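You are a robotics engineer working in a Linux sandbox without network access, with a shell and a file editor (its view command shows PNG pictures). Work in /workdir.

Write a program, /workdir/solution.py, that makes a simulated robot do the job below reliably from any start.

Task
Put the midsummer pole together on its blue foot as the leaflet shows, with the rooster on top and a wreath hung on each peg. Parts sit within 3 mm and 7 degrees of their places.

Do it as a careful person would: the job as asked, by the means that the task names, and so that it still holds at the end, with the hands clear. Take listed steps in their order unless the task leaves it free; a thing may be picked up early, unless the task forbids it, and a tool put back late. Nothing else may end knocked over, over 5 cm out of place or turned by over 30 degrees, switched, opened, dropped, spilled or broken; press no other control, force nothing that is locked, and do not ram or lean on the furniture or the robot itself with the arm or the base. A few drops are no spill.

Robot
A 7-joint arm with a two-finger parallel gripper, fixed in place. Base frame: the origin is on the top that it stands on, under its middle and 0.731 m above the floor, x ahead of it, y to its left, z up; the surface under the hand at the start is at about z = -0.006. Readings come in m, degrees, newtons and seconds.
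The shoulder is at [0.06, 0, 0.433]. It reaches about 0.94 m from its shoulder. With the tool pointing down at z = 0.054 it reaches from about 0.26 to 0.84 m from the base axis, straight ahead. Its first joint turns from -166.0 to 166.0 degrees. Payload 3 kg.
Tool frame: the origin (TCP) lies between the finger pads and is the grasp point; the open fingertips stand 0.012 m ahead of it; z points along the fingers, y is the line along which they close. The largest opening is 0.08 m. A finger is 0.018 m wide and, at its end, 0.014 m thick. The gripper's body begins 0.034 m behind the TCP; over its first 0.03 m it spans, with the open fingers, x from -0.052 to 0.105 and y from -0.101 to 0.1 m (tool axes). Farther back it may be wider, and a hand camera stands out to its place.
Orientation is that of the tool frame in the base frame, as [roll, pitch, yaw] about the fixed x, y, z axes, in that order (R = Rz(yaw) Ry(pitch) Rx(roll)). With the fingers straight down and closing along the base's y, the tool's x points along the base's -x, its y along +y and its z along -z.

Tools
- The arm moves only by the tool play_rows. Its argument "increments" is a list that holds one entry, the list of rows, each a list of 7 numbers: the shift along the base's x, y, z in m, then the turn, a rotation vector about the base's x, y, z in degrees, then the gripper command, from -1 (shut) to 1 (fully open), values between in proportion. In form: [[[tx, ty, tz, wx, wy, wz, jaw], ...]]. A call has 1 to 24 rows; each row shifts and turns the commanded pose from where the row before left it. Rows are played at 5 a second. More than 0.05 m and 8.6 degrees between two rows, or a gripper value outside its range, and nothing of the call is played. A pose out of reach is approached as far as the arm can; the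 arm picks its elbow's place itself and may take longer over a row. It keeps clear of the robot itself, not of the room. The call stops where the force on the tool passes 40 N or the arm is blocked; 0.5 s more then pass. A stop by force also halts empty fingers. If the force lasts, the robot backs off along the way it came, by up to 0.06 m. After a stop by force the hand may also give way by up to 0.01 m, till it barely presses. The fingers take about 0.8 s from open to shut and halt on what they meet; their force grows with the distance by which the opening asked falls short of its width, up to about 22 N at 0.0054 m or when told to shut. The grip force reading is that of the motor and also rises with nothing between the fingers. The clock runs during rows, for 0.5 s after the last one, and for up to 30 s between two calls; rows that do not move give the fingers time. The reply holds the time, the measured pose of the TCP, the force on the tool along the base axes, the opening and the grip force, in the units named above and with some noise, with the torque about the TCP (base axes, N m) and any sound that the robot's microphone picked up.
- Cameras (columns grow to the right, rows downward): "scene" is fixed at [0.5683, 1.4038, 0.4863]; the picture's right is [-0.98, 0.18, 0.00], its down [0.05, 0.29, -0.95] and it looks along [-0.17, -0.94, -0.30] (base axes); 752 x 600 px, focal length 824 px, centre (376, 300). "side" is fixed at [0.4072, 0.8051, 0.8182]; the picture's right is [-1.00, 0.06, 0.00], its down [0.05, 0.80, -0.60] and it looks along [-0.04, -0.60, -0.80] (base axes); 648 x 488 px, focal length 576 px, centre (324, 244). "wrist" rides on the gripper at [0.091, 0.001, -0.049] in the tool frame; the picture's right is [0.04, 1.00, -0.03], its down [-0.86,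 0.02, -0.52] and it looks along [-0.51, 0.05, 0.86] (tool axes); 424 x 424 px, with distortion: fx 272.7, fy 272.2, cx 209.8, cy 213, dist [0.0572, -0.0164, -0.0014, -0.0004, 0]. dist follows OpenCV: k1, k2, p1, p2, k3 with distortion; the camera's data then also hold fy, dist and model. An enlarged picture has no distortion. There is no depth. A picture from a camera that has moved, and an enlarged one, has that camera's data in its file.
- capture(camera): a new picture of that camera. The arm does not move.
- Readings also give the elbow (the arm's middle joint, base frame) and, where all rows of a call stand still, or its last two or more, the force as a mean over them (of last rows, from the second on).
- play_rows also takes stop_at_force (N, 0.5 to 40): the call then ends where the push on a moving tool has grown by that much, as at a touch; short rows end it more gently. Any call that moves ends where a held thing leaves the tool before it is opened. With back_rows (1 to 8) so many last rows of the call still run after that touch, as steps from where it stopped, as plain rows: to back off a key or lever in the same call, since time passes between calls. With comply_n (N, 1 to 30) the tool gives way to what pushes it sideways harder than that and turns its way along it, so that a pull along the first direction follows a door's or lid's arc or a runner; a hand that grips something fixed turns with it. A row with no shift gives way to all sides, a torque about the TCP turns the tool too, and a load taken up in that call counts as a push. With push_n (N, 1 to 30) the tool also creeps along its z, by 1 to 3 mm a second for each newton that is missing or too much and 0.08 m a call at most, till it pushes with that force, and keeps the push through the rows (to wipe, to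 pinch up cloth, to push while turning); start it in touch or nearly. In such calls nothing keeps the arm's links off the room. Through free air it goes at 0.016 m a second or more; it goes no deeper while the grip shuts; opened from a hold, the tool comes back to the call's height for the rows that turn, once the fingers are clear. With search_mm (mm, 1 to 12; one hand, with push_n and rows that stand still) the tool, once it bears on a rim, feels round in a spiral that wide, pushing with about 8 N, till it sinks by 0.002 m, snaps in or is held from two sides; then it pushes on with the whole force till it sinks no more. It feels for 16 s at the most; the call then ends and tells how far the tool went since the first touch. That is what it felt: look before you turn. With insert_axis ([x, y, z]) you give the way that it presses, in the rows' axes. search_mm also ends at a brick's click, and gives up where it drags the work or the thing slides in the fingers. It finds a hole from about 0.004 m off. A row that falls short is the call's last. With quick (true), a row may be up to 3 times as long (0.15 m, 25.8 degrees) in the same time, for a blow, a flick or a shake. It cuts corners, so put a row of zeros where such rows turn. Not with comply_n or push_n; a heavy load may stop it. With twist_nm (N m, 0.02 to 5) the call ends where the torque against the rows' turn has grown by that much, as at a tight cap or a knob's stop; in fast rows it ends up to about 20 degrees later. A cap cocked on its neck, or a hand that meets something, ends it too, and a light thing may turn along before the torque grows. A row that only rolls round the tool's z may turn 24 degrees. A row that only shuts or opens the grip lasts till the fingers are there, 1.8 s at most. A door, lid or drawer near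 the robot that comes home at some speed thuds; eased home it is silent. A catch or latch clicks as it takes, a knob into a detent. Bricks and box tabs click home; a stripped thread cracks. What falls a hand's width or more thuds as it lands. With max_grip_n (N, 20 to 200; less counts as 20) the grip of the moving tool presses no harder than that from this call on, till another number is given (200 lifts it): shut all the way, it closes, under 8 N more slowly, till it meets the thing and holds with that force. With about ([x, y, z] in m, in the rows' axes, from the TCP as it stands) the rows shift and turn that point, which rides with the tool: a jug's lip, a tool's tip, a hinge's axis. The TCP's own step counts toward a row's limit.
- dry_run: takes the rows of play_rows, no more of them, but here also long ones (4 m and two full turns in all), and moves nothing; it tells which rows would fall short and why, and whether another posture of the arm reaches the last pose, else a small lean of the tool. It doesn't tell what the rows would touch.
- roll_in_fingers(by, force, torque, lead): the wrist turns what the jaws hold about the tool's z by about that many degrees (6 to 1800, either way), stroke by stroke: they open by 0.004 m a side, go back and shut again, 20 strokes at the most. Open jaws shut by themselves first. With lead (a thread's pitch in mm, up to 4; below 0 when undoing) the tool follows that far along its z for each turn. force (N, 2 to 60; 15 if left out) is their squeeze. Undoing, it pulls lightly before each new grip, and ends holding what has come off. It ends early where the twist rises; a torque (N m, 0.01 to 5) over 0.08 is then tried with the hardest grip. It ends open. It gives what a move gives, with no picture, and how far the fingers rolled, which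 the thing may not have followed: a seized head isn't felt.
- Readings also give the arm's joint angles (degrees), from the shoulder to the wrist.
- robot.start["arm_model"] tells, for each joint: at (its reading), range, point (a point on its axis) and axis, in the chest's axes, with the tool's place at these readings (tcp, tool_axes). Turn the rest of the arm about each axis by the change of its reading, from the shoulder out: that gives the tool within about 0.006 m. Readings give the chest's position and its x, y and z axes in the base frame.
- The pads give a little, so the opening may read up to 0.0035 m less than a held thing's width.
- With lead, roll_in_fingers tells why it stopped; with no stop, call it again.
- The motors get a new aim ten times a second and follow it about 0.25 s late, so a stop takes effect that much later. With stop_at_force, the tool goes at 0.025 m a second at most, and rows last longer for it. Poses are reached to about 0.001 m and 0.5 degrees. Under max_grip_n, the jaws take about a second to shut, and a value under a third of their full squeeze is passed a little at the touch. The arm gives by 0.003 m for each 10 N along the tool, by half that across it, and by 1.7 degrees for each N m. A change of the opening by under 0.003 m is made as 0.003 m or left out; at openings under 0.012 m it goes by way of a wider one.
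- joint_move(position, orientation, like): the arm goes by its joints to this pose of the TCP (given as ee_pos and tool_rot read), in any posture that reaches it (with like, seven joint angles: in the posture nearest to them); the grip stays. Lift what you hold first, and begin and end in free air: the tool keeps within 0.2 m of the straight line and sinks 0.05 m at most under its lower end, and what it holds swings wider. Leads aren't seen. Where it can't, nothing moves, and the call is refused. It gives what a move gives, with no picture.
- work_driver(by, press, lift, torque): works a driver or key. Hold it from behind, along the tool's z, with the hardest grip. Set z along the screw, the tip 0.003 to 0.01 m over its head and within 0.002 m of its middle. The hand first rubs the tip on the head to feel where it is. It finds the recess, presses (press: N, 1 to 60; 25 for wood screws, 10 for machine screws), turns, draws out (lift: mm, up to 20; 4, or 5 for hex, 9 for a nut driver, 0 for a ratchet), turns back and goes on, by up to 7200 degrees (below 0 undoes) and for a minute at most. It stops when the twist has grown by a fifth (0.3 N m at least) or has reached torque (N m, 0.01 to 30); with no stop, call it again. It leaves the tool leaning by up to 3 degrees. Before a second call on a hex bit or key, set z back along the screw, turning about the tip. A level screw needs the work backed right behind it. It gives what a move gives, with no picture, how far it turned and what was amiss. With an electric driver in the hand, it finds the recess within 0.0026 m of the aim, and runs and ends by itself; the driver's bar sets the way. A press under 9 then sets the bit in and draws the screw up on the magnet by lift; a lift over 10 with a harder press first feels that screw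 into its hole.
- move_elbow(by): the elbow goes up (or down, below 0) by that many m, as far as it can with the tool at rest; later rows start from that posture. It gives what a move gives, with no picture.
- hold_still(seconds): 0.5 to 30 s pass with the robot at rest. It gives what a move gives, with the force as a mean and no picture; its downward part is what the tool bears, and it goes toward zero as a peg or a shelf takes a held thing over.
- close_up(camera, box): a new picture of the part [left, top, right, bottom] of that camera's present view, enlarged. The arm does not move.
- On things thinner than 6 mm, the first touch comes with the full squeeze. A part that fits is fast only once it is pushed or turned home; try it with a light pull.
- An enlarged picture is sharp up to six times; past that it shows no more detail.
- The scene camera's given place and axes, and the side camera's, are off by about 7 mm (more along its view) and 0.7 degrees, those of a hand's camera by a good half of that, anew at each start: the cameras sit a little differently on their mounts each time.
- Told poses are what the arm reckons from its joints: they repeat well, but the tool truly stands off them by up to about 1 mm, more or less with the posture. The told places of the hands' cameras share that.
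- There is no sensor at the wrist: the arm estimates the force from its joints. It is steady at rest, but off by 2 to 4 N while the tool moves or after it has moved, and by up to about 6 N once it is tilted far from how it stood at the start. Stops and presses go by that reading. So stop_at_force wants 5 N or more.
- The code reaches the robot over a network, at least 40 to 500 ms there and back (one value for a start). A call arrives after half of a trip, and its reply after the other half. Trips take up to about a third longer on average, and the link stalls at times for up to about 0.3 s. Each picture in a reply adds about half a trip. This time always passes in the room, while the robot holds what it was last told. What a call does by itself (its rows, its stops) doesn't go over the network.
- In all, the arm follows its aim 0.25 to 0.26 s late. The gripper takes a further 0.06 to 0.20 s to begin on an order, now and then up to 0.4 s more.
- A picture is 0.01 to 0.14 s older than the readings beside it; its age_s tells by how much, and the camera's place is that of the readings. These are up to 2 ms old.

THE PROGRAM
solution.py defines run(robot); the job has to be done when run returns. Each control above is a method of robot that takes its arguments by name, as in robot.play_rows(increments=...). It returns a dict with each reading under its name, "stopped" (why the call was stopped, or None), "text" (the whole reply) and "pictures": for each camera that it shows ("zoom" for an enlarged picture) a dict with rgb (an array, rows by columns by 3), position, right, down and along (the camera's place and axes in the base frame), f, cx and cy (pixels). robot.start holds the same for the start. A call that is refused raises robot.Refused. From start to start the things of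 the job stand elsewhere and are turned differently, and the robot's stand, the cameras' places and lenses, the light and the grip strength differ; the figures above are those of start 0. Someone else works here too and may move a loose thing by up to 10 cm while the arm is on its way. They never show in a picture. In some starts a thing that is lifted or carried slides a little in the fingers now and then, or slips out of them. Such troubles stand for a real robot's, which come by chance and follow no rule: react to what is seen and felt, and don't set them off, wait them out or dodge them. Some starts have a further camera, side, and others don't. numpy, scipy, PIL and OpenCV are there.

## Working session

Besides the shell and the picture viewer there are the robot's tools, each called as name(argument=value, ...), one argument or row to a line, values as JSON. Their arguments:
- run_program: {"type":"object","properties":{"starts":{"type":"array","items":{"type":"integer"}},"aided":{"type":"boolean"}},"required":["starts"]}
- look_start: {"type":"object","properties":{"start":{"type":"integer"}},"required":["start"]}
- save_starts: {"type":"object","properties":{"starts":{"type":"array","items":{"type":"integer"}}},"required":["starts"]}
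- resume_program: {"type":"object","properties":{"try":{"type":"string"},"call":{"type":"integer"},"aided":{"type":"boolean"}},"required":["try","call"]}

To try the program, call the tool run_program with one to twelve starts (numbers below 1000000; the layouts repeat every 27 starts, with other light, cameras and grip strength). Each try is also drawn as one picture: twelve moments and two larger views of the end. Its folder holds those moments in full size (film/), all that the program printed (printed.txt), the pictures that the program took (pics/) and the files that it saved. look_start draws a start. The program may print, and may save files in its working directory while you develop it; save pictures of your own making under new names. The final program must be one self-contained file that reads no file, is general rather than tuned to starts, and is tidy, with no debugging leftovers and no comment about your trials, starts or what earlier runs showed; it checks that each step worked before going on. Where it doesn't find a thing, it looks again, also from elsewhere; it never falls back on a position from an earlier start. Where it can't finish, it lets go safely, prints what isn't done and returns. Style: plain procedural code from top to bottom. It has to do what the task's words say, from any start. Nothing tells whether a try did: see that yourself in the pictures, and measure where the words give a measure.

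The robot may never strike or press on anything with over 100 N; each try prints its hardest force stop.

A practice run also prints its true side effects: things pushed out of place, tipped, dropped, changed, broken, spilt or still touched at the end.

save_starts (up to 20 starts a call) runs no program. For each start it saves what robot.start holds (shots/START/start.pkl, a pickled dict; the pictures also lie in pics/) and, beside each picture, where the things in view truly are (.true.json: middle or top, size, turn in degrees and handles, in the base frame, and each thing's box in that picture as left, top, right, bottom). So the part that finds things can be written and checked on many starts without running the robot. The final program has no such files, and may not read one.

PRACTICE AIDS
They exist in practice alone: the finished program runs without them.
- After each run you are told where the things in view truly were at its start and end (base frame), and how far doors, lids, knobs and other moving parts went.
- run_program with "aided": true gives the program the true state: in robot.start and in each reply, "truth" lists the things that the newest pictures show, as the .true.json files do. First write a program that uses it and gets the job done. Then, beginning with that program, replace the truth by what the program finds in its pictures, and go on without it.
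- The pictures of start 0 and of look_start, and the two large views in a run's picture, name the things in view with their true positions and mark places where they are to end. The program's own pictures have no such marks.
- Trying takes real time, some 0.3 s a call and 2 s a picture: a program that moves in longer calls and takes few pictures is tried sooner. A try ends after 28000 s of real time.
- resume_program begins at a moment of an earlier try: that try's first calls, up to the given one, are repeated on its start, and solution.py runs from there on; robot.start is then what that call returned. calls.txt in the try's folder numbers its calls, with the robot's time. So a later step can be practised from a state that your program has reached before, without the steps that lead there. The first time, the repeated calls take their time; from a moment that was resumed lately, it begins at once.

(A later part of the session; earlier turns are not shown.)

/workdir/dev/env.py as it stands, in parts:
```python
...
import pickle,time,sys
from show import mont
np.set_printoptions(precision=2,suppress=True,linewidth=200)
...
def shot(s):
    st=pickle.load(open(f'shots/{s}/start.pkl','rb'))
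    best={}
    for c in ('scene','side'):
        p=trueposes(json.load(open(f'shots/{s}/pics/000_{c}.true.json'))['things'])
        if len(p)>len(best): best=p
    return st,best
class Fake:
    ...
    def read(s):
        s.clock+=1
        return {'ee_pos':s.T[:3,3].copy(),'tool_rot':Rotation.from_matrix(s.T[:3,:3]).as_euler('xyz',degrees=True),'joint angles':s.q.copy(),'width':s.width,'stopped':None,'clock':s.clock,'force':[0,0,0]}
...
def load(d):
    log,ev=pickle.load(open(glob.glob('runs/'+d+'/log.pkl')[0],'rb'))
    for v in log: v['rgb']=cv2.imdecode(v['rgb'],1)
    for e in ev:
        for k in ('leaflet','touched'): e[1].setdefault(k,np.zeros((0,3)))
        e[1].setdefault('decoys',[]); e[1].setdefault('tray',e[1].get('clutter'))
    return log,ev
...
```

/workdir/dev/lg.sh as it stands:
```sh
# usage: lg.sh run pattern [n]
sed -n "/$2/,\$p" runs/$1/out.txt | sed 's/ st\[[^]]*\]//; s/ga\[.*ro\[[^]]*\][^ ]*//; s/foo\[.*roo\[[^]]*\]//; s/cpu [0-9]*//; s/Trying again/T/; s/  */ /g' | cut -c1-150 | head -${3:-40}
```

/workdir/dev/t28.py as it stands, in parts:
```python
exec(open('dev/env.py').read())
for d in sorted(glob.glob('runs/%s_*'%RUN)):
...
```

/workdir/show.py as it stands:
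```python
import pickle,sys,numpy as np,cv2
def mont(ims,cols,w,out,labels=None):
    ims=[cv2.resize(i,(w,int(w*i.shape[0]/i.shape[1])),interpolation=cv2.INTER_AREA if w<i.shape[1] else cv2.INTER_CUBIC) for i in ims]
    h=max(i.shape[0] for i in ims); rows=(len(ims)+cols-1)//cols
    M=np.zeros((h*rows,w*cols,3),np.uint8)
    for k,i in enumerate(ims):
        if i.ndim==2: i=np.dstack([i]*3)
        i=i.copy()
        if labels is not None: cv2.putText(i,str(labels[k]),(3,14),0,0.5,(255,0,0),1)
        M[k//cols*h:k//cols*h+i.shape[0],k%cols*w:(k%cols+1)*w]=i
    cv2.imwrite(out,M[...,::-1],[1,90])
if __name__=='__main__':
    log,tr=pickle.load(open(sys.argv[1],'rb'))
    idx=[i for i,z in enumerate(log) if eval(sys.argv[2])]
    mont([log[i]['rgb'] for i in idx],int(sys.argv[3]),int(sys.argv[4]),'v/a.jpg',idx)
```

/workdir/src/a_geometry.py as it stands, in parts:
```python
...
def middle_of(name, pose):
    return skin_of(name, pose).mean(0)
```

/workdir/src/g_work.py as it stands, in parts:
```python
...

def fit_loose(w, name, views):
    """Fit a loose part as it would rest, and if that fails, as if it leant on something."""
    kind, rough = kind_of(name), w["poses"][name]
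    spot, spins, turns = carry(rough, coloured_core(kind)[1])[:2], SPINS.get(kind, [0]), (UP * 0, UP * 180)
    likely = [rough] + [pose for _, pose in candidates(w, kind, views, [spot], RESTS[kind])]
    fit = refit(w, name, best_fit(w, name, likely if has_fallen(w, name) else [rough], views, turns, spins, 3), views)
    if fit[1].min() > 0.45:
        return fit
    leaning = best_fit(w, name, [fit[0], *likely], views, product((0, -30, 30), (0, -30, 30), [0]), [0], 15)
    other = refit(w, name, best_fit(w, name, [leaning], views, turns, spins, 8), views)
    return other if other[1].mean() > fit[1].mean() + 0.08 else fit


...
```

```bash
cd /workdir && cat src/d_look.py src/e_survey.py
```

```text
# ---------------------------------------------------------------- looking

def told_pose(picture):
    pose = frame(picture["position"])
    pose[:3, :3] = Rotation.from_matrix(np.c_[picture["right"], picture["down"], picture["along"]]).as_matrix()
    return pose


def take_view(w, camera, points=None, margin=0.006):
    """A picture without distortion: of all that the camera sees, or enlarged round some points."""
    first = w["robot"].start["pictures"][camera]
    size = np.array(first["rgb"].shape[1::-1])
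    low, high = np.zeros(2), size
    if points is not None:
        told = tool_pose(w) @ w["mount"] if camera == "wrist" else told_pose(first)
        local = carry(inverse(told @ w["fixes"][camera]), points)
        flat = np.clip(local[:, :2] / np.maximum(local[:, 2:], 0.01), -1, 1)
        flat *= 1 + first.get("dist", [0])[0] * (flat ** 2).sum(1, keepdims=True)
        spots = np.clip(flat * first["f"] + (first["cx"], first["cy"]), 0, size)
        extent = np.ptp(spots, axis=0) + 2 * margin * first["f"] / max(np.median(local[:, 2]), 0.05)
        half = size * np.clip((extent / size).max(), 1 / 6, 1) / 2
        middle = np.clip((spots.min(0) + spots.max(0)) / 2, half, size - half)
        low, high = middle - half, middle + half
    picture = w["robot"].close_up(camera=camera, box=[int(round(v)) for v in (*low, *high)])["pictures"]["zoom"]
    told = told_pose(picture)
    return {"camera": camera, "rgb": np.asarray(picture["rgb"]), "f": picture["f"], "told": told,
            "centre": np.array([picture["cx"], picture["cy"]]) - 0.5, "clock": w["reading"]["clock"],
            "tool": told @ inverse(w["mount"]) if camera == "wrist" else tool_pose(w),
            "hand": [solid("plain", block(*box)) for box in hand_boxes(w["reading"]["width"])
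                     [:FINGERS if camera == "wrist" else None]]}


def eye(w, view):
    """The pose that takes base coordinates to those of the view's camera."""
    return inverse(view["told"] @ w["fixes"][view["camera"]])


def with_others(w, view, name):
    """The view, with everything that may hide the named part."""
    bodies = [(view["hand"], view["tool"]), ([STAND], np.eye(4))]
    for other, pose in w["poses"].items():
        if other != name:
            bodies.append((SOLIDS[kind_of(other)], view["tool"] @ w["grip"] if other == w["held"] else pose))
    return {**view, "kind": kind_of(name), "others": [(solids, eye(w, view) @ pose) for solids, pose in bodies]}


def unhidden(bodies, points):
    """Which points are in plain sight of a camera at the origin."""
    clear = np.ones(len(points), bool)
    for solids, pose in bodies:
        origin, rays = inverse(pose)[:3, 3], points @ pose[:3, :3]
        for piece in solids:
            if piece["planes"] is not None:
                clear &= ray_entry(piece, origin, rays) > 0.99
    return clear


def measure(w, name, pose, views, spread, reaches=(4, 2, 1, 1)):
    """Refine a part's pose on the views; returns it and how well it fits each of them.

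    spread is how far it may shift (mm) and turn (degrees) along the axes of the base.
    The arm's readings are slightly off in each posture, so older views may shift a little.
    """
    pivot = frame(middle_of(name, pose))
    rest = inverse(pivot) @ pose
    older = sorted({view["clock"] for view in views})[:-1]
    views = [{**with_others(w, view, name), "pivot": eye(w, view) @ pivot} for view in views]

    def placed(x, view):
        seen = view["pivot"] @ frame(x[:3] * MM, x[3:6]) @ rest
        if view["clock"] in older:
            seen[:3, 3] += x[6:].reshape(-1, 3)[older.index(view["clock"])] * MM
        return seen

    x, shares = fit_outline(views, placed, [*spread, *[0.4] * 3 * len(older)], reaches)
    return pivot @ frame(x[:3] * MM, x[3:6]) @ rest, shares


def pointing(heading, tilt):
    """The hand turned downward, with its camera toward the heading and raised by the tilt."""
    return about("z", heading) @ about("x", 180) @ about("y", tilt)


def aimed(w, spot, heading, tilt, distance):
    """The tool's pose at which the hand's camera has the spot in view from that distance."""
    tool = pointing(heading, tilt)
    return frame(spot - carry(tool @ w["mount"], np.array([0, -0.15, 1]) * distance)) @ tool


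def go_and_face(w, name, target, distance, avoid=()):
    """Take the hand's camera to where it sees the target points, and not as in the given views."""
    points, middle, here = thinned(obstacles(w), 6 * MM), target.mean(0), np.array(w["reading"]["joint angles"])
    bodies = [([STAND], np.eye(4))] + [(SOLIDS[kind_of(other)], pose) for other, pose in w["poses"].items()
                                      if other not in (name, w["held"])]
    found = []
    for farther in (0, 0.05, 0.11, 0.18):
        for heading, tilt in product(range(0, 360, 30), (0, -15, 20, 40)):
            tool = aimed(w, middle, heading, tilt, distance + farther)
            joints = posture(w, tool) if tool[2, 3] > w["ground"] + 0.095 else None
            if joints is None or room(w, tool, joints, points) < 0.025:
                continue
            camera = inverse(tool @ w["mount"])
            seen = unhidden([(solids, camera @ pose) for solids, pose in bodies],
                            carry(camera, target[::len(target) // 12 + 1])).mean()
            repeated = sum(max(0, 1 - np.linalg.norm(camera[2, :3] - eye(w, view)[2, :3]) / 0.6) for view in avoid)
            found.append((np.abs(joints - here).max() / 150 + abs(tilt) / 25 + 15 * farther + 8 * (1 - seen)
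                          + 60 * overreach(w, tool) + 5 * repeated, tool))
        if found and min(cost for cost, _ in found) < 1.5 + 15 * farther:
            break
    for _, tool in sorted(found, key=lambda entry: entry[0])[:4]:
        if route_to(w, tool):
            return travel(w, tool)
    raise Trouble("there is no place to look from")


# ---------------------------------------------------------------- finding the parts

COLOUR = {"foot": BLUE, "rooster": GOLD}
CELL = 1.5 * MM


def coloured_spots(w, colour, views, centre, radius):
    """Places on the desk where the views show something of that colour."""
    ticks = np.arange(-radius, radius, 0.004)
    grid = np.stack(np.meshgrid(centre[0] + ticks, centre[1] + ticks), axis=-1)
    best = np.zeros(grid.shape[:2], np.float32)
    grain, heights = (8, [0.018]) if colour == BLUE else (2, [0.008, 0.028, 0.05])
    for height in heights:
        points = np.dstack([grid, np.full(best.shape, w["ground"] + height)])
        total, count = np.zeros_like(best), np.zeros_like(best)
        for view in views:
            spots = pixels(view, carry(eye(w, view), points)).astype(np.float32)
            total += cv2.remap(colour_maps(view["rgb"])[..., colour], spots, None, cv2.INTER_LINEAR)
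            count += in_picture(view, spots)
        agreed = (total / np.maximum(count, min(2, len(views)))) ** 2
        spot, surround = (cv2.GaussianBlur(agreed, (0, 0), size) for size in (grain, 5 * grain))
        best = np.maximum(best, spot - 0.7 * surround)
    best = cv2.GaussianBlur(best, (0, 0), 0.75 * grain)
    reach = np.linalg.norm(grid - SHOULDER, axis=2)
    peaks = (best == cv2.dilate(best, np.ones((11, 11)))) & (best > 0.03) & (reach > 0.12) & (reach < 0.88)
    return grid[peaks][np.argsort(-best[peaks])][:30]


def coloured_core(kind):
    """The pieces of a part that have its telling colour, and their middle."""
    pieces = [piece["points"] for piece in SOLIDS[kind] if PAINTS[piece["paint"]][0] == COLOUR.get(kind, GREEN)]
    return pieces, np.vstack(pieces).mean(0)


def match_near(w, kind, turns, spot, views):
    """The resting pose near a spot whose silhouette stands out best in the part's colour."""
    colour, (pieces, core) = COLOUR.get(kind, GREEN), coloured_core(kind)
    half = int(np.linalg.norm(np.vstack(pieces) - core, axis=1).max() * 1.15 / CELL) + 5
    shifts = np.array(list(product(np.arange(-20, 21) * CELL, np.arange(-20, 21) * CELL, [0])))
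    height = w["ground"] + carry(turns[0], core)[2] - skin_of(kind, turns[0])[:, 2].min()
    middle, patches = np.r_[spot, height], []
    for view in views:
        camera = eye(w, view)
        local = carry(camera, middle)
        if in_picture(view, pixels(view, local)) and unhidden(
                [(view["hand"], camera @ view["tool"]), ([STAND], camera)], local[None])[0]:
            scale, origin = local[2] / view["f"] / CELL, pixels(view, local)
            warp = np.c_[np.eye(2) * scale, half + 30 - origin * scale]
            patch = cv2.warpAffine(cv2.GaussianBlur(view["rgb"], (0, 0), 0.35 / scale), warp, (2 * half + 61,) * 2)
            lookup = np.round((pixels(view, carry(camera, middle + shifts)) - origin) * scale).astype(int)
            patches.append((view, camera, scale, origin, colour_maps(patch)[..., colour], np.clip(lookup + 30, 0, 60)))
    best = (0.0, np.eye(4))
    for turn in turns if patches else []:
        pose, scores = frame(middle - carry(turn, core)) @ turn, []
        for view, camera, scale, origin, patch, lookup in patches:
            mask = np.zeros((2 * half + 1,) * 2, np.float32)
            for points in pieces:
                spots = (pixels(view, carry(camera @ pose, points)) - origin) * scale + half
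                cv2.fillConvexPoly(mask, cv2.convexHull(np.round(spots * 16).astype(np.int32)), 1, cv2.LINE_8, 4)
            rim = cv2.dilate(mask, np.ones((7, 7))) - mask
            pattern = mask / max(mask.sum(), 1) - rim / max(rim.sum(), 1)
            scores.append(cv2.matchTemplate(patch, pattern, cv2.TM_CCORR)[lookup[:, 1], lookup[:, 0]])
        scores = np.sum(scores, axis=0) / max(len(scores), min(2, len(views)))
        if scores.max() > best[0]:
            best = (scores.max(), frame(shifts[scores.argmax()]) @ pose)
    return best


def candidates(w, kind, views, spots, rests):
    """Likely poses of a kind of part near the spots, with their scores, the best first."""
    found = []
    for spot, (tilt, period) in product(spots, rests):
        stride = 90 if period == 90 and kind != "foot" else 10 if kind == "crossbar" else 15
        turns = [about("z", angle) @ tilt for angle in range(0, 180 if kind == "crossbar" else period, stride)]
        score, pose = match_near(w, kind, turns, spot, views)
        if score > 0.15:
            turns = [about("z", angle) @ frame(-pose[:3, 3]) @ pose for angle in (-8, -4, 0, 4, 8)]
            found.append(match_near(w, kind, turns, carry(pose, coloured_core(kind)[1])[:2], views))
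    return sorted(found, key=lambda entry: -entry[0])


def look_down(w, spot, heading, tilt):
    """A wide picture of the desk round a spot; the heading counts from the arm's direction."""
    azimuth = np.degrees(np.arctan2(*(spot - SHOULDER)[::-1]))
    travel(w, above(w, aimed(w, np.r_[spot, w["ground"] + 0.015], azimuth + heading, tilt, 0.35), 0.24))
    return take_view(w, "wrist")


def likely_feet(w, views, centre=SHOULDER, radius=0.85):
    """Poses at which the views seem to show the foot, with their scores, the best first."""
    found = []
    for score, pose in candidates(w, "foot", views, coloured_spots(w, BLUE, views, centre, radius), RESTS["foot"])[:5]:
        pose, shares = measure(w, "foot", pose, views, (10, 10, 3, 0.1, 0.1, 8), (8, 5, 3, 3))
        found.append((score * shares.max(), pose))
    return sorted(found, key=lambda entry: -entry[0])


def find_foot(w):
    """Look with the hand's camera where the fixed one hints at the foot, then all round."""
    hints = [pose[:2, 3] for _, pose in likely_feet(w, [take_view(w, "scene")])[:2]]
    round_about = [SHOULDER + about("z", angle)[:2, 0] * 0.45 for angle in (0, 40, 80, -40, -80)]
    for spot in hints + round_about:
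        w["strip"] = (spot, spot)
        try:
            found = likely_feet(w, [look_down(w, spot, 180, 5)])
        except Trouble:
            continue
        if found and found[0][0] > 0.35:
            w["poses"]["foot"] = found[0][1]
            return
    raise Trouble("the foot was not found")


def calibrate(w, views):
    """Fit the foot's pose, and how the hand's camera truly sits, to views from several sides."""
    foot = w["poses"]["foot"]
    views = [{**with_others(w, view, "foot"), "number": number} for number, view in enumerate(views)]

    def placed(x, view):
        slack = frame(x[10:].reshape(-1, 3)[view["number"]] * MM)
        return inverse(view["told"] @ frame(x[4:7] * MM, x[7:10])) @ slack @ foot @ frame(x[:3] * MM, UP * x[3])

    spread = [10, 10, 10, 5, 3, 3, 5, 0.5, 0.5, 0.5] + [0.2] * 3 * len(views)
    x, shares = fit_outline(views, placed, spread, (20, 12, 8, 4, 2, 1, 1))
    if len(views) < 3 or shares.min() < 0.45:
        raise Trouble("the pictures of the foot disagree")
    w["fixes"]["wrist"] = frame(x[4:7] * MM, x[7:10])
    w["poses"]["foot"] = foot @ frame(x[:3] * MM, UP * x[3])
    w["ground"] = w["poses"]["foot"][2, 3]


def align_scene(w):
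    """Correct the fixed camera's pose by where it sees the foot."""
    foot = w["poses"]["foot"]
    view = with_others(w, take_view(w, "scene", skin_of("foot", foot), 0.04), "foot")
    x, shares = fit_outline([view], lambda x, view: inverse(frame(x[:3] * MM, x[3:])) @ eye(w, view) @ foot,
                            (7, 7, 12, 0.7, 0.7, 0.7), (35, 25, 15, 8, 4, 2, 1.5, 1.5))
    w["fixes"]["scene"] = frame(x[:3] * MM, x[3:])
    w["cameras"] = ["scene", "wrist"] if shares[0] > 0.4 else ["wrist"]


def desk_map(w, views, height):
    """The desk round the foot as if seen from straight above, and the place of each pixel."""
    ticks = np.arange(-230, 231) * 0.002
    places = np.dstack(np.meshgrid(ticks, ticks, height)) + w["poses"]["foot"][:3, 3]
    layers, count = [], 0
    for view in views:
        local = carry(eye(w, view), places)
        spots = pixels(view, local).astype(np.float32)
        seen = in_picture(view, spots)
        seen[seen] = unhidden([(view["hand"], eye(w, view) @ view["tool"])], local[seen])
        layers.append(np.where(seen[..., None], cv2.remap(view["rgb"], spots, None, cv2.INTER_LINEAR), 255))
        count = count + seen
    picture = np.take_along_axis(np.sort(layers, axis=0), count[None, ..., None] // 2, axis=0)[0]
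    picture[count == 0] = np.median(picture[count > 0], axis=0)
    return picture.astype(np.float32), places


def find_board(w, views):
    """The rectangle round the foot that stands out most from the desk."""
    picture = cv2.resize(desk_map(w, views, 0)[0], (231, 231), interpolation=cv2.INTER_AREA)
    sizes = [tuple(int(half / 0.004) * 2 + 1 + grown for half in BOARD_HALF) for grown in (-6, 0, 6)]
    best = 0
    for angle in range(180):
        aligned = cv2.warpAffine(picture, cv2.getRotationMatrix2D((115, 115), angle, 1), (231, 231))
        sums = [cv2.boxFilter(aligned, -1, size, normalize=False)[85:146, 65:166] for size in sizes]
        inside, outside = np.diff(sums, axis=0) / np.diff(np.prod(sizes, axis=1))[:, None, None, None]
        contrast = np.linalg.norm(inside - outside, axis=2)
        if contrast.max() > best:
            best, (row, column) = contrast.max(), np.unravel_index(contrast.argmax(), contrast.shape)
            w["board"] = frame(w["poses"]["foot"][:3, 3]) @ about("z", angle) @ at(4 * (column - 50), 4 * (row - 30), 0)
    w["strip"] = carry(w["board"], [(-0.27, 0, 0), (0.27, 0, 0)])[:, :2]


def inside_board(w, points):
    """How far points lie inside the board's edge."""
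    return (BOARD_HALF - np.abs(carry(inverse(w["board"]), points)[..., :2])).min(-1)


def find_leaflet(w, views):
    """Mark the leaflet, which leans back from the brightest long edge beside the board."""
    picture, places = desk_map(w, views, -BOARD_THICKNESS)
    whiteness = cv2.GaussianBlur(picture.min(2), (0, 0), 3)
    band = np.array(list(product(range(-200, 201, 20), (-30, -10, 10, 30), [0]))) * MM

    def contrast(pose):
        column, row = np.clip((carry(pose, band) - places[0, 0])[:, :2] / 0.002, 0, len(picture) - 1).astype(int).T
        return whiteness[row, column] @ np.sign(band[:, 1])

    edge = max((w["board"] @ about("z", side) @ at(x, y, 0) @ about("z", angle) for side, x, y, angle
                in product((0, 180), range(-140, 141, 20), range(160, 341, 10), range(-15, 16, 3))), key=contrast)
    w["leaflet"] = carry(edge, [(x, z / 2, z) for x in np.linspace(-0.23, 0.23, 24) for z in np.linspace(0, 0.27, 16)])


def find_clutter(w, views):
    """Mark the low fittings of the board, and the tray beside it, as things to keep off."""
    picture, places = desk_map(w, views, 0.014)
    sharp = np.linalg.norm(cv2.morphologyEx(picture, cv2.MORPH_GRADIENT, np.ones((3, 3))), axis=2) > 75
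    spots = places[sharp & (inside_board(w, places) > 0.015)]
    parts = cKDTree(np.vstack([skin_of(name, pose)[:, :2] for name, pose in w["poses"].items()]))
    spots = spots[parts.query(spots[:, :2])[0] > 0.012]
    w["fittings"] = np.vstack([spots + UP * rise for rise in (-0.006, 0.006)])
    picture, places = desk_map(w, views, 0.04)
    blue = cv2.morphologyEx(colour_maps(picture)[..., BLUE], cv2.MORPH_OPEN, np.ones((9, 9))) > 0.7
    w["tray"] = places[::4, ::4][(blue & (inside_board(w, places) < -0.015))[::4, ::4]]


def has_fallen(w, name):
    """Whether a loose part, or its twin, has been in the hand before."""
    return any(kind_of(other) == kind_of(name) and other not in w["stack"] for other in w["picked"])


def worth_a_look(w, spot):
    """Whether a loose part could lie at a spot: near the board, beside the pole, and not where none was found twice."""
    misses = sum(np.linalg.norm(spot - decoy) < 0.03 for decoy in w["decoys"])
    beside = np.linalg.norm(spot - w["poses"]["foot"][:2, 3]) > 0.03
    return inside_board(w, np.r_[spot, 0]) > -0.2 and beside and misses < 2


def recognise(w, views):
    """Find in wide views the parts that are not yet on the foot; tells whether all are there."""
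    order = ("crossbar", "pole", "spire", "first wreath", "second wreath", "garland", "rooster")
    loose = sorted([name for name in order if name not in w["stack"]], key=lambda name: has_fallen(w, name))
    w["poses"] = {name: w["poses"][name] for name in w["stack"]}
    spots = {colour: coloured_spots(w, colour, views, w["board"][:2, 3], 0.48) for colour in (GREEN, GOLD)}
    calm = not any(has_fallen(w, name) for name in loose)
    for least, upright in ((0.55, True), (0.55, calm), (0.3, True), (0.3, False), (0.18, False)):
        for name in [name for name in loose if name not in w["poses"]]:
            kind = kind_of(name)
            taken = cKDTree(obstacles(w, but="foot" if has_fallen(w, name) else None))
            free = [spot for spot in spots[COLOUR.get(kind, GREEN)]
                    if worth_a_look(w, spot) and taken.query(np.r_[spot, w["ground"] + 0.01])[0] > 0.012][:12]
            rests = RESTS[kind][:1 if upright and not has_fallen(w, name) else None]
            for score, pose in candidates(w, kind, views, free, rests)[:3]:
                overlap = np.mean(taken.query(skin_of(name, pose))[0] < 0.003)
                if score > least and overlap < (0.1 if least > 0.2 else 0.25):
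                    w["poses"][name] = pose
                    break
    return all(name in w["poses"] for name in loose)


def move_stack(w, motion):
    for name in w["stack"]:
        w["poses"][name] = motion @ w["poses"][name]


def follow_foot(w, views):
    """If the foot has been moved, move with it all that stands on it."""
    old = w["poses"]["foot"]
    for score, pose in likely_feet(w, views, old[:2, 3], 0.18)[:1]:
        new = min(pose @ QUARTERS, key=lambda pose: apart(pose, old)[1])
        if score > 0.2 and not within(new, old, 4, 3):
            move_stack(w, new @ inverse(old))


def take_stock(w, views=()):
    """Look over the board for the loose parts, and round about it if one is missing."""
    views = list(views)
    for stations in ([(-190, 0), (190, 0)], [(0, 0), (-260, 100), (-260, -100), (260, -100), (260, 100)]):
        for x, y in stations:
            taken = []
            for _ in range(3 if y == 0 else 2):
                try:
                    go_and_face(w, None, carry(w["board"], [(x * MM, y * MM, 0.02)]), 0.33, taken)
                except Trouble:
                    break
                taken.append(take_view(w, "wrist"))
            views += taken
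        follow_foot(w, views)
        if not w["cameras"]:
            find_board(w, views)
            find_leaflet(w, views)
        if recognise(w, views):
            break
    find_clutter(w, views)


def get_bearings(w):
    """Find the foot, the board and the parts, and correct the poses of the cameras."""
    w["poses"] = {}
    glide(w, above(w, tool_pose(w), SAFE_HEIGHT), 0.03)
    find_foot(w)
    foot, wide, close = w["poses"]["foot"], [], []
    for heading, tilt in ((90, 25), (180, 40), (180, 5), (270, 25), (355, 5)):
        try:
            wide.append(look_down(w, foot[:2, 3], heading, tilt))
        except Trouble:
            continue
        close.append(take_view(w, "wrist", skin_of("foot", foot), 0.022))
    calibrate(w, close)
    find_board(w, wide)
    take_stock(w, wide)
    points, near = skin_of("foot", w["poses"]["foot"]), []
    for _ in range(4):
        go_and_face(w, "foot", points, 0.17, near)
        near.append(take_view(w, "wrist", points))
    calibrate(w, close + near)
    glide(w, above(w, tool_pose(w), 0.2), 0.03)
    align_scene(w)
```

```bash
cd /workdir && cat src/f_plan.py; cat src/b_vision.py
```

```text
# ---------------------------------------------------------------- choosing grips

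# Where a part may be gripped: a frame whose y is the line of closing, the width (mm), a reluctance.
GRIPS = {
    "pole": [(at(0, 0, 143), 8.5, 0)] + [(about("z", angle) @ at(0, 0, z), width, 4) for angle in (0, 30, 60)
                                        for z, width in ((112, 12), (88, 12), (60, 18))],
    "garland": [(about("z", angle) @ at(0, 0, 4.5), 55, 0) for angle in range(0, 90, 18)],
    "crossbar": [(at(x, 0, 10), 18, abs(x) / 10) for x in (0, -20, 20, -36, 36)]
    + [(at(x, 0, 7.5) @ about("x", 90), 15, 4) for x in (-45, -22, 22, 45)],
    "spire": [(about("z", angle) @ at(0, 0, 36), 12, 0) for angle in (0, 30, 60)] + [(at(0, 0, 14), 18, 0)],
    "rooster": [(at(0, 0, 24), 12, 0), (at(10, 0, 32), 12, 2), (at(-12, 0, 31), 12, 2),
                (at(0, 0, 7) @ about("z", 90), 12, 8), (at(-0.6, 0, 31) @ about("y", -7) @ about("z", 90), 37.5, 8)],
    "wreath": [(at(22.1, 0, 0) @ about("x", 90), 9, 0), (at(22.1, 0, 0) @ about("z", 90), 9, 16), (np.eye(4), 53, 2)],
}
# Where on the pads the part may lie, and a reluctance.
BITES = [(at(0, 0, 4), 0), (at(0, 0, 8.5), 1), (at(-6, 0, 9.5), 2)]
AWKWARD = 50  # the highest cost of a grip that is still tried


def released(width):
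    """The opening at which a part of that width is let go."""
    return width + (0.014 if width > 0.04 else 0.007)


def holds_of(kind):
    """The poses of the tool, in a part's frame, at which only the pads touch it: at the grip, and once lifted.

    The two differ where a wreath is pinched askew, for it then swings flat between the pads.
    """
    holds = []
    turns = [about("y", angle) @ about("z", flip) for angle, flip in product(range(0, 360, 15), (0, 180))]
    for (place, width, reluctance), (bite, extra), turn in product(GRIPS[kind], BITES, turns):
        approach = turn @ inverse(bite)
        for skew in (0, -20, 20) if place is GRIPS["wreath"][0][0] else (0,):
            hold = place @ about("z", skew) @ approach
            fingers, body = hand_gaps(hold, width * MM, SKIN[kind])
            if fingers > -1.2 * MM and body > 4 * MM:
                holds.append((hold, place @ approach, width * MM, reluctance + extra + 0.4 * abs(skew)))
    return holds


HOLDS = {kind: holds_of(kind) for kind in GRIPS}


def seat_of(w, name):
    """The frame of the place where a part belongs."""
    parent, place, _ = SEATS[name]
    return w["poses"][parent] @ place


def way_in(name):
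    """The part's poses, in the frame of its seat, from just clear of it to where it is let go."""
    depth = SEATS[name][2]
    stages = [(0, 0, depth + 5), (0, 0, depth / 2), (0, 0, 0)] if depth else [(0, -23, 6), (0, 0, 6), (0, 0, 0.8)]
    return [at(*stage) @ RESTS[kind_of(name)][0][0] for stage in stages]


def clear_of_seat(name):
    return (at(0, 0, 15) if SEATS[name][2] else at(0, -15, 0)) @ way_in(name)[0]


def strain(w, stages, points, dread):
    """How awkward it is for the hand to pass through these poses and openings; infinite if it can't."""
    cost = 0
    for tool, opening in stages:
        fingers, body = hand_gaps(tool, opening, points)
        if fingers < 0.8 * MM or body < 3 * MM:
            return np.inf
        cost = max(cost, dread * max(0, 1 - fingers / 0.0065, 1 - body / 0.015) ** 2)
    postures = [posture(w, tool) for tool, _ in (stages[0], stages[-2], stages[-1])]
    if any(joints is None for joints in postures) or np.ptp(postures, axis=0).max() > 45:
        return np.inf
    gap = min(forearm_gap(w, joints, points) for joints in postures)
    failed = sum(max(0, 1 - np.dot(apart(stages[0][0], tried), (25, 1 / 60))) for tried in w["failed grips"])
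    return np.inf if gap < 0.004 else cost + max(0, 5 * (1 - gap / 0.02)) + 15 * failed


def lean_cost(tool):
    return 5 * (1 + tool[2, 2]) + 3 * abs(tool[2, 1])


def cheapest(options, full_cost, limit):
    """The best of (rough cost, tool) options under a limit; the full cost adds to the rough one."""
    best = (np.inf, None)
    for rough, tool in options:
        if rough >= min(best[0], limit):
            break
        best = min(best, (rough + full_cost(tool), tool), key=lambda entry: entry[0])
    return best


def ways_to_take(w, name, hold, width, floor):
    tools = w["poses"][name] @ ALIKE[kind_of(name)] @ hold
    heights = hand_heights(tools, width) - floor
    fit = (tools[:, 2, 2] < -0.45) & (heights[:, :FINGERS].min(1) > 0.4 * MM) & (heights[:, FINGERS:].min(1) > 6 * MM)
    return sorted([(lean_cost(tool), tool) for tool in tools[fit]], key=lambda entry: entry[0])


def ways_to_put(w, name, hold):
    scene = np.array(w["robot"].start["pictures"]["scene"]["along"])
    tools = seat_of(w, name) @ way_in(name)[-1] @ ALIKE[kind_of(name)] @ hold
    options = [(lean_cost(tool) + 0.5 * abs(tool[:3, 0] @ scene), tool) for tool in tools if tool[2, 2] < 0.1]
    return sorted(options, key=lambda entry: entry[0])


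def makeshift_puts(w, name, hold):
    """The rooster's pin is round: it can go on facing any way, and be turned with a second grip."""
    spins = range(30, 360, 30) if name == "rooster" else []
    return [(cost + 15, tool) for spin in spins for cost, tool in ways_to_put(w, name, about("z", spin) @ hold)]


def opening_for(tool, width, points):
    """How wide to open for a grip: less so where a neighbour stands close."""
    return width + np.clip(hand_gaps(tool, width, points)[0], 0.006, 0.014)


def strain_of_taking(w, tool, width, points, upward=UP):
    opening = opening_for(tool, width, points)
    crowded = np.clip(0.5 - min(hand_gaps(tool, opening, w["fittings"])) / 0.008, 0, 1)
    stages = [(frame(upward * rise) @ tool, opening) for rise in (0, 0.025, 0.05)]
    return 10 * crowded + 50 * overreach(w, tool) + strain(w, stages, points, 6)


def strain_of_putting(w, name, tool, width, points):
    if min(hand_gaps(tool, released(width), points[:300])) < 0 \
            or hand_heights(tool, width).min() < w["ground"] + 0.025:
        return np.inf
    seat, way = seat_of(w, name), way_in(name)
    leaving = [(tool @ at(0, 0, -back), released(width)) for back in (0, 20, 45)]
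    coming = [(seat @ stage @ inverse(seat @ way[-1]) @ tool, width) for stage in (way[1], way[0], clear_of_seat(name))]
    return 30 * overreach(w, tool) + strain(w, [*leaving[:2], *coming, leaving[2]], points, 20)


def nearest_first(points, pose):
    distances = np.linalg.norm(points - pose[:3, 3], axis=1)
    return points[np.argsort(distances)][:np.sum(distances < 0.33)]


def plan_grip(w, name, limit=AWKWARD):
    """The handiest grip with which a part can be both taken and put on."""
    here, there = (nearest_first(obstacles(w, but=name), pose) for pose in (w["poses"][name], seat_of(w, name)))
    floor, rough = skin_of(name, w["poses"][name])[:, 2].min(), []
    for hold, lifted, width, reluctance in HOLDS[kind_of(name)]:
        taking = ways_to_take(w, name, hold, width, floor)
        putting = ways_to_put(w, name, lifted) + makeshift_puts(w, name, lifted) if taking else []
        if putting:
            bound = reluctance + taking[0][0] + putting[0][0]
            rough.append((bound, reluctance, width, inverse(lifted) @ hold, taking, putting))
    best = {"cost": np.inf}
    for bound, reluctance, width, swivel, taking, putting in sorted(rough, key=lambda entry: entry[0]):
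        if bound >= limit:
            break
        put_cost, put = cheapest(putting, lambda tool: strain_of_putting(w, name, tool, width, there),
                                 limit - reluctance - taking[0][0])
        take_cost, take = cheapest(taking, lambda tool: strain_of_taking(w, tool, width, here),
                                   limit - reluctance - put_cost)
        if reluctance + take_cost + put_cost < limit:
            limit = reluctance + take_cost + put_cost
            best = {"cost": limit, "take": take, "put": put, "width": width, "upward": UP, "swivel": swivel}
    return best


def plan_regrip(w, name):
    """The handiest hold, and its width, on a part that is on its seat."""
    seat, pose = seat_of(w, name) @ way_in(name)[-1], w["poses"][name]
    points = nearest_first(obstacles(w, but=name), seat)
    options = sorted([(reluctance + lean, (inverse(seat) @ tool, width))
                      for _, hold, width, reluctance in HOLDS[kind_of(name)]
                      for lean, tool in ways_to_put(w, name, hold)], key=lambda entry: entry[0])

    def full_cost(grip):
        stages = [(pose @ grip[0] @ at(0, 0, -back), grip[1] + 0.01) for back in (0, 20, 45)]
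        return strain_of_putting(w, name, seat @ grip[0], grip[1], points) + strain(w, stages, points, 6)

    cost, grip = cheapest(options, full_cost, np.inf)
    if cost == np.inf:
        raise Trouble(f"there is no way to grip the {name} again")
    return grip


def pinches(name, pose):
    """Rough grips that would lift a part, however it may turn between the pads, and their costs."""
    points, places = skin_of(name, pose), np.unique([place[:3, 3] for place, _, _ in GRIPS[kind_of(name)]], axis=0)
    places = np.vstack(around(places, 8)) if kind_of(name) == "wreath" else places
    places = carry(pose, thinned(places, 0.008))
    for place, heading, tilt, roll in product(places, range(0, 360, 15), (-22, -12, 0, 15, 30, 45), (0, -15, 15)):
        tool = frame(place) @ pointing(heading, tilt) @ about("x", roll) @ at(0, 0, -4)
        x, y, z = carry(inverse(tool), points).T
        between, central = (y[(np.abs(x) < half) & (z < 0.014) & (np.abs(y) < 0.032)] for half in (0.01, 0.004))
        if len(central) and np.ptp(between) < 0.06:
            width, taper = np.ptp(between), np.ptp(between) - np.ptp(central)
            tool = tool @ frame((0, between.min() + width / 2, 0))
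            rise = max(0, points[:, 2].min() + MM - hand_heights(tool, width + 0.014).min())
            if rise < 8 * MM:
                yield lean_cost(tool) + 200 * width + 2500 * taper + 500 * rise, frame(UP * rise) @ tool, width


def ways_to_pinch(w, name, points):
    """The best pinches, each with the way up from it: straight, or along the tool from under the crossbar."""
    options = []
    for cost, tool, width in pinches(name, w["poses"][name]):
        for upward, reluctance in ((UP, 0), (tool[:3, 2] / tool[2, 2], 10)):
            strained = strain_of_taking(w, tool, width, points, upward)
            options.append((cost + reluctance + strained, (tool, width, upward)))
            if strained < np.inf:
                break
    return sorted(options, key=lambda entry: entry[0])[:40]


def laid_flat(w, name, pose):
    """How a part will rest on the board once it no longer leans on anything."""
    up = max([(pose @ inverse(tilt @ turn))[:3, 2] for tilt, _ in RESTS[kind_of(name)]
              for turn in ALIKE[kind_of(name)]], key=lambda up: up[2])
    pose = turned(pose, middle_of(name, pose), np.degrees(np.arcsin(np.cross(up, UP))))
    return frame(UP * (w["ground"] - skin_of(name, pose)[:, 2].min())) @ pose


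def free_spots(w, taken):
    """The roomiest place within easy reach on each half of the board."""
    for side in (-1, 1):
        spots = carry(w["board"], np.array(list(product(range(60, 241, 20), range(-70, 71, 20), [0]))) * side * MM)
        yield spots[np.min([3 * taken.query(spots[:, :2])[0], np.linalg.norm(spots - w["poses"]["foot"][:3, 3], axis=1),
                            0.38 - np.abs(np.linalg.norm(spots[:, :2] - SHOULDER, axis=1) - 0.5)], axis=0).argmax()]


def plan_shift(w, name):
    """A pinch with which a part can be set down on a free spot, turned so that it can be put on from there."""
    pose, points = w["poses"][name], thinned(obstacles(w, but=name), 4 * MM)
    taken = cKDTree(np.vstack([points, w["fittings"]])[:, :2])
    base = np.r_[middle_of(name, pose)[:2], skin_of(name, pose)[:, 2].min()]
    options, best = ways_to_pinch(w, name, points), {"cost": np.inf}
    for spot, angle in product(free_spots(w, taken), range(0, 360, 30)):
        shift = frame(spot, UP * angle) @ frame(-base)
        laid = laid_flat(w, name, shift @ pose)
        cost, grip = cheapest(options, lambda grip: strain_of_taking(w, shift @ grip[0], grip[1], points), best["cost"])
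        cost += AWKWARD * max(0, 1 - taken.query(skin_of(name, laid)[:, :2])[0].min() / 0.02)
        if cost < best["cost"]:
            shifted = {**w, "poses": {**w["poses"], name: laid}}
            cost += min(plan_grip(shifted, name, min(best["cost"] - cost, AWKWARD))["cost"], 2 * AWKWARD)
            if cost < best["cost"]:
                best = {"cost": cost, "take": grip[0], "width": grip[1], "upward": grip[2], "shift": shift}
    return best


def rehearse(w, limit):
    """How awkward the steps would be that depend on which way the pegs face."""
    w, total = {**w, "poses": dict(w["poses"])}, 0
    for name in SEATS:
        if name in w["poses"] and name not in w["stack"]:
            total += min(plan_grip(w, name, min(limit - total, AWKWARD))["cost"], 2 * AWKWARD)
        w["poses"][name] = seat_of(w, name) @ way_in(name)[-1]
    return total


def choose_facing(w):
    """The foot's four sides are alike: let the pegs face the one that is handiest to work at."""
    foot, least = w["poses"]["foot"], np.inf
    for pose in sorted(foot @ QUARTERS, key=lambda pose: -pose[:2, 1] @ (foot[:2, 3] - SHOULDER)):
        cost = rehearse({**w, "poses": {**w["poses"], "foot": pose}}, least)
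        if cost < least:
            least = cost
            move_stack(w, pose @ inverse(w["poses"]["foot"]))


# ---------------------------------------------------------------- fitting outlines to pictures

GREEN, BLUE, GOLD, DARK, WARM = range(5)
# For each paint: the colour map that falls at its outline, and how true that outline is (mm).
PAINTS = {"green": (GREEN, 0.15), "leafy": (GREEN, 0.5), "blue": (BLUE, 0.2), "gold": (GOLD, 0.2),
          "hole": (DARK, 0.15), "wood": (WARM, 0.25), "plain": (-1, 0.2)}


def colour_maps(rgb):
    """How green, blue, golden, dark and warm each pixel is."""
    r, g, b = np.moveaxis(np.asarray(rgb, np.float32), -1, 0)
    level = np.maximum(np.maximum(r, g), b) + 15
    return np.stack([np.clip((g - np.maximum(r, b)) / level / 0.2, 0, 1),
                     np.clip(np.minimum(b - r, 3 * (b - g)) / level / 0.45, 0, 1),
                     np.clip((np.minimum(r, g) - b - 2 * np.maximum(g - r, 0)) / level / 0.6, 0, 1),
                     -0.6 * np.log(level),
                     np.clip((r - g) / level / 0.3, -1, 1)], axis=-1)


def pixels(view, points):
    """Where points, given in the camera's own frame, lie in its picture."""
    return view["centre"] + view["f"] * points[..., :2] / np.maximum(points[..., 2:], 0.01)


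def in_picture(view, spots, border=0.0):
    size = np.array(view["rgb"].shape[1::-1])
    return np.all((spots >= border) & (spots <= size - 1 - border), axis=-1)


def ray_entry(piece, origin, rays):
    """At what multiple of each ray a convex piece is entered; infinite if it is missed."""
    entry = np.full(len(rays), np.inf)
    middle = piece["points"].mean(0)
    radius = np.linalg.norm(piece["points"] - middle, axis=1).max()
    toward = middle - origin
    near = toward @ toward - (rays @ toward) ** 2 / (rays ** 2).sum(1) < radius ** 2
    if near.any():
        slope = rays[near] @ piece["planes"][:, :3].T + 1e-12
        t = -(piece["planes"][:, :3] @ origin + piece["planes"][:, 3]) / slope
        first, last = np.where(slope < 0, t, 0).max(1), np.where(slope > 0, t, np.inf).min(1)
        entry[near] = np.where(first < last, first, np.inf)
    return entry


def outline(view, kind, pose, others):
    """Samples along the visible outline of a part; all poses are in the camera's frame."""
    samples = []
    for index, piece in enumerate(SOLIDS[kind]):
        spots = pixels(view, carry(pose, piece["points"]))
        ring = cv2.convexHull(spots.astype(np.float32), returnPoints=False)[:, 0]
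        if cv2.contourArea(spots[ring].astype(np.float32)) < 4:
            continue
        after = np.roll(ring, -1)
        sides = spots[after] - spots[ring]
        lengths = np.linalg.norm(sides, axis=1)
        ends = np.cumsum(lengths)
        way = np.arange(1, ends[-1], 5.0)
        side = np.searchsorted(ends, way)
        share = ((ends[side] - way) / lengths[side])[:, None]
        points = share * piece["points"][ring[side]] + (1 - share) * piece["points"][after[side]]
        normals = sides[side][:, ::-1] * (1, -1) / lengths[side, None]
        samples.append(np.c_[points, normals, np.tile((index, *PAINTS[piece["paint"]]), (len(way), 1))])
    samples = np.vstack(samples + [np.zeros((0, 8))])
    samples = samples[in_picture(view, pixels(view, carry(pose, samples[:, :3])), 3)]
    points = carry(pose, samples[:, :3])
    outward = np.c_[samples[:, 3:5], np.zeros(len(samples))]
    rays = np.vstack([points - 0.4 * MM * outward, points + 0.7 * MM * outward])
    ahead = 1 - 2.5 * MM / np.linalg.norm(points, axis=1)
    keep = np.ones(len(samples), bool)
    for number, (solids, place) in enumerate([(SOLIDS[kind], pose), *others]):
        origin, local = inverse(place)[:3, 3], rays @ place[:3, :3]
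        for index, piece in enumerate(solids):
            if piece["planes"] is not None:
                inner, outer = ray_entry(piece, origin, local).reshape(2, -1)
                colour = PAINTS[piece["paint"]][0]
                merged = np.isfinite(outer) & (samples[:, 6] == colour) & (colour >= 0)
                own = (samples[:, 5] == index) & (number == 0)
                keep &= own | ~(merged | (np.minimum(inner, outer) < ahead))
    return samples[keep]


def edges_across(view, spots, normals, colours, reach):
    """Offsets (pixels) and strengths of the edges that cross each sample's normal."""
    step = max(0.7, reach / 14)
    offsets = np.arange(-16, 17) * step
    image = cv2.GaussianBlur(view["rgb"].astype(np.float32), (0, 0), 0.7 * step)
    strip = 0
    for aside in (-1.5, 0, 1.5):
        line = (spots + aside * normals[:, ::-1] * (1, -1))[:, None] + offsets[:, None] * normals[:, None]
        strip = strip + cv2.remap(image, line.astype(np.float32), None, cv2.INTER_LINEAR,
                                  borderMode=cv2.BORDER_REPLICATE) / 3
    change = np.linalg.norm(strip[:, 2:] - strip[:, :-2], axis=2) / 60
    tint = colour_maps(strip)[np.arange(len(spots)), :, colours]
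    fall = np.maximum(tint[:, :-2] - tint[:, 2:], 0) * 3
    response = np.where(colours[:, None] < 0, 1.5 * change, np.sqrt(change * fall))
    left, middle, right = response[:, :-2], response[:, 1:-1], response[:, 2:]
    peak = (middle > left) & (middle >= right)
    shift = np.where(peak, 0.5 * (left - right) / np.minimum(left - 2 * middle + right, -1e-9), 0)
    return offsets[2:-2] + shift * step, peak * middle ** 2 / (middle ** 2 + 0.3 ** 2)


def fit_outline(views, placed, spread, reaches):
    """Fit the numbers x of placed(x, view), the part's pose in each view's camera frame.

    spread holds how far each number may be from zero, reaches how far (mm) edges are sought in
    each round. Returns x and, for each view, the share of the outline that lies on edges.
    """
    spread = np.array(spread, float)
    x = np.zeros(len(spread))
    for reach in reaches:
        shares, terms = np.zeros(len(views)), []
        for number, view in enumerate(views):
            pose = placed(x * spread, view)
            samples = outline(view, view["kind"], pose, view["others"])
            if len(samples) < 10:
                continue
            points, normals = samples[:, :3], samples[:, 3:5]
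            spots = pixels(view, carry(pose, points))
            scale = view["f"] * MM / np.median(carry(pose, points)[:, 2])
            moved = [pixels(view, carry(placed((x + d) * spread, view), points)) for d in 0.01 * np.eye(len(x))]
            slopes = ((moved - spots) * normals).sum(2).T / 0.01
            offsets, strengths = edges_across(view, spots, normals, samples[:, 6].astype(int), reach * scale)
            terms.append((number, slopes, offsets, strengths, np.hypot(0.5, samples[:, 7] * scale), reach * scale))
        step = np.zeros(len(x))
        for narrowing in (0.6, 0.5, 0.4, 0.3, 0.2, 0.15):
            matrix, vector = np.eye(len(x)), -x
            for number, slopes, offsets, strengths, noise, span in terms:
                window = np.hypot(narrowing * span, 1.5 * noise)
                votes = strengths * np.exp(-0.5 * ((offsets - (slopes @ step)[:, None]) / window[:, None]) ** 2)
                best = np.arange(len(votes)), votes.argmax(1)
                weights = votes[best] / (noise ** 2 + (0.05 * span) ** 2) * min(1, 30 / len(votes))
                matrix = matrix + slopes.T @ (slopes * weights[:, None])
                vector = vector + slopes.T @ (weights * offsets[best])
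                shares[number] = votes[best].sum() / (len(votes) + 4)
            step = np.linalg.solve(matrix, vector)
        x = x + step
    return x * spread, shares
```

```bash
cd /workdir && bash dev/lg.sh 033_start2724 "locate garland" 30; echo ------; bash dev/lg.sh 033_start2729 "inspect spire" 14; head -4 runs/033_start2729/out.txt | cut -c1-400
```

```text
[190] locate garland [246.69 -38.38 11.35] [0.61 0.64] up 1.00 low -0.1 
[190] plan 19.1 h232 t45 h181 t45 [ 2. 1.45 15.46] 
[210] again [247.04 -37.44 12.02] [0.63 0.64 0.6 0.53]
[220] picked, width 53.6 [247.44 -37.62 61.53]
[228] e17 grip [-1.7 -0.4 1.1] [-0.5 -2.4 -0.2] 1 [0.68 0.72] [0.87 0.71] at [ -0.1 0.2 106.4]
[234] e19 grip [-0.1 0.1 -0.1] [-0.1 -0.4 -0.1] 31 [0.73 0.71] [0.92 0.73] at [-0.9 -1.7 93.8]
[245] e21 grip [0. 0. 0.] [0. 0.1 0.1] 31 [0.74 0.7 ] [0.92 0.83] at [ 0.9 1.5 92.9]
[256] e23 grip [0.1 0. 0. ] [ 0.1 0.2 -0.2] 1 [0.7 0.7] [0.92 0.8 ] at [-0.1 0. 93. ]
[266] e25 grip [-0.4 0. 0.3] [-0.1 0. 0. ] 1 [0.74 0.73] [0.75 0.72] at [ 0.7 -0.9 57.6]
 stop 273.4 stopped in row 9: [0.5, -0.7, -0.2] [ 1. -0.3 55.7]
[275] e27 grip [ 0.6 0. -0.5] [ 0.4 -0.8 0.3] 31 [0.71 0.71] [0.79 0.8 ] at [-0.6 0.6 58.2]
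 stop 292.1 stopped in row 17: the held thing left the tool; the commanded pose is now the measured one [0.5, -0.7, 0.9] [ 0.5 0.1 12.4]
T: the garland slipped out of the fingers.
 SOUND 300.7 thud
[307] e28 inspect garland err [ 389.61 -276.34 99.86] ga[0.19 0.07]1.0/1
T: the garland is not on its seat.
[321] e29 inspect pole err [ 388.58 -278.14 88.01] po[0.2 0.14]0.6/1
T: the pole is not on its seat.
[350] recognise False pol[ 719.84 -164.03 15.87]
[412] recognise False 
[434] e32 inspect pole err [ 388.33 -274.62 87.66] po[0.13 0.18]0.5/3
T: the pole is not on its seat.
[463] recognise False pol[ 719.84 -164.03 15.87]
[523] recognise False 
[545] e35 inspect pole err [ 388.14 -275.16 87.91] po[0.1 0.2]0.6/3
T: the pole is not on its seat.
[574] recognise False pol[ 719.84 -165.53 15.87]
[633] recognise False 
[655] e38 inspect pole err [ 388.37 -274.69 87.48] po[0.1 0.18]0.6/2
T: the pole is not on its seat.
------
[453] e47 inspect spire err [459.35 91.63 176.18] ga[0.72 0.74]0.7/1 cr[0.75 0.74]0.4/2 sp[0.67 0.69]0.2/2
T: the rooster is not where it was seen.
[501] recognise True 
T: the rooster is not where it was seen.
[552] recognise True 
T: the rooster is not where it was seen.
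[603] recognise True 
T: the rooster is not where it was seen.
[652] recognise True 
T: the rooster is not where it was seen.
[703] recognise True 
T: the rooster is not where it was seen.
[754] recognise True 
T: the rooster is not where it was seen.
[57] recognise True cpu 7 foo[458.48  91.91   8.25] cro[281.33  32.99   3.54] spi[710.27 136.49  19.41] fir[603.72  31.52  22.98] sec[699.74  33.    22.98] gar[555.77 150.52   1.22] pol[330.85 176.52  65.38] roo[781.4  294.97  11.69]
[87] bearings ['scene', 'wrist'] fix [ 1.6  -1.89 -5.32] [-0.42  0.41 -0.67] foot [458.54  91.91   8.66] cpu 14
[94] locate pole [329.99 176.46  65.89] [0.75 0.75] up 1.00 low 0.1 cpu 1
[94]   plan 0.3 h229 t0 h355 t0 [  0.   0. 147.] cpu 0
```

```bash
cd /workdir && cat > dev/t13.py <<'EOF'
exec(open('dev/env.py').read().replace('from show import mont','sys.path.insert(0,"dev"); from show import mont'))
log,ev=load('033_start2729')
ims=[]
for i,e in enumerate(ev):
    if e[0]=='fit_loose' and e[2][0]=='rooster':
        w=e[1]; w['robot']=Fake(shot(2)[0]); vs=[log[k] for k in e[2][1]]
        p,sh=fit_loose(w,'rooster',vs); print(i,middle_of('rooster',w['poses']['rooster'])*1000,sh)
        if len(ims)<4: ims+=[v['rgb'] for v in vs]
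        if i>60: break
cv2.imwrite('v/a.jpg',np.hstack(ims)[...,::-1])
EOF
python3 - < dev/t13.py; cat dev/show.py | head -20; ls dev; ls runs/033_start2724 runs/033_start2724/film
```

```text
48 [781.4  294.97  11.69] [0.36 0.04]
52 [780.79 298.82  12.1 ] [0.32 0.15]
56 [780.79 298.82  12.1 ] [0.32 0.14]
60 [779.61 298.1   10.96] [0.29 0.21]
64 [779.61 298.1   10.96] [0.21 0.06]
collect.py
drops.py
env.py
hard
hooks.py
judge.py
lg.sh
lie.py
o1.txt
o2.txt
par.sh
shape.py
sub.py
t1.py
t10.py
t11.py
t12.py
t13.py
t14.py
t15.py
t16.py
t17.py
t18.py
t19.py
t2.py
t20.py
t21.py
t22.py
t23.py
t24.py
t25.py
t26.py
t27.py
t28.py
t3.py
t4.py
t5.py
t6.py
t7.py
t8.py
t9.py
x1.py
x2.py
runs/033_start2724:
calls.txt
film
film.png
log.pkl
out.txt
pics
printed.txt
solution.py

runs/033_start2724/film:
00_0s.png
01_47s.png
02_121s.png
03_195s.png
04_305s.png
05_472s.png
06_732s.png
07_914s.png
08_1124s.png
09_1386s.png
10_1893s.png
11_2207s.pngcat: dev/show.py: No such file or directory
```

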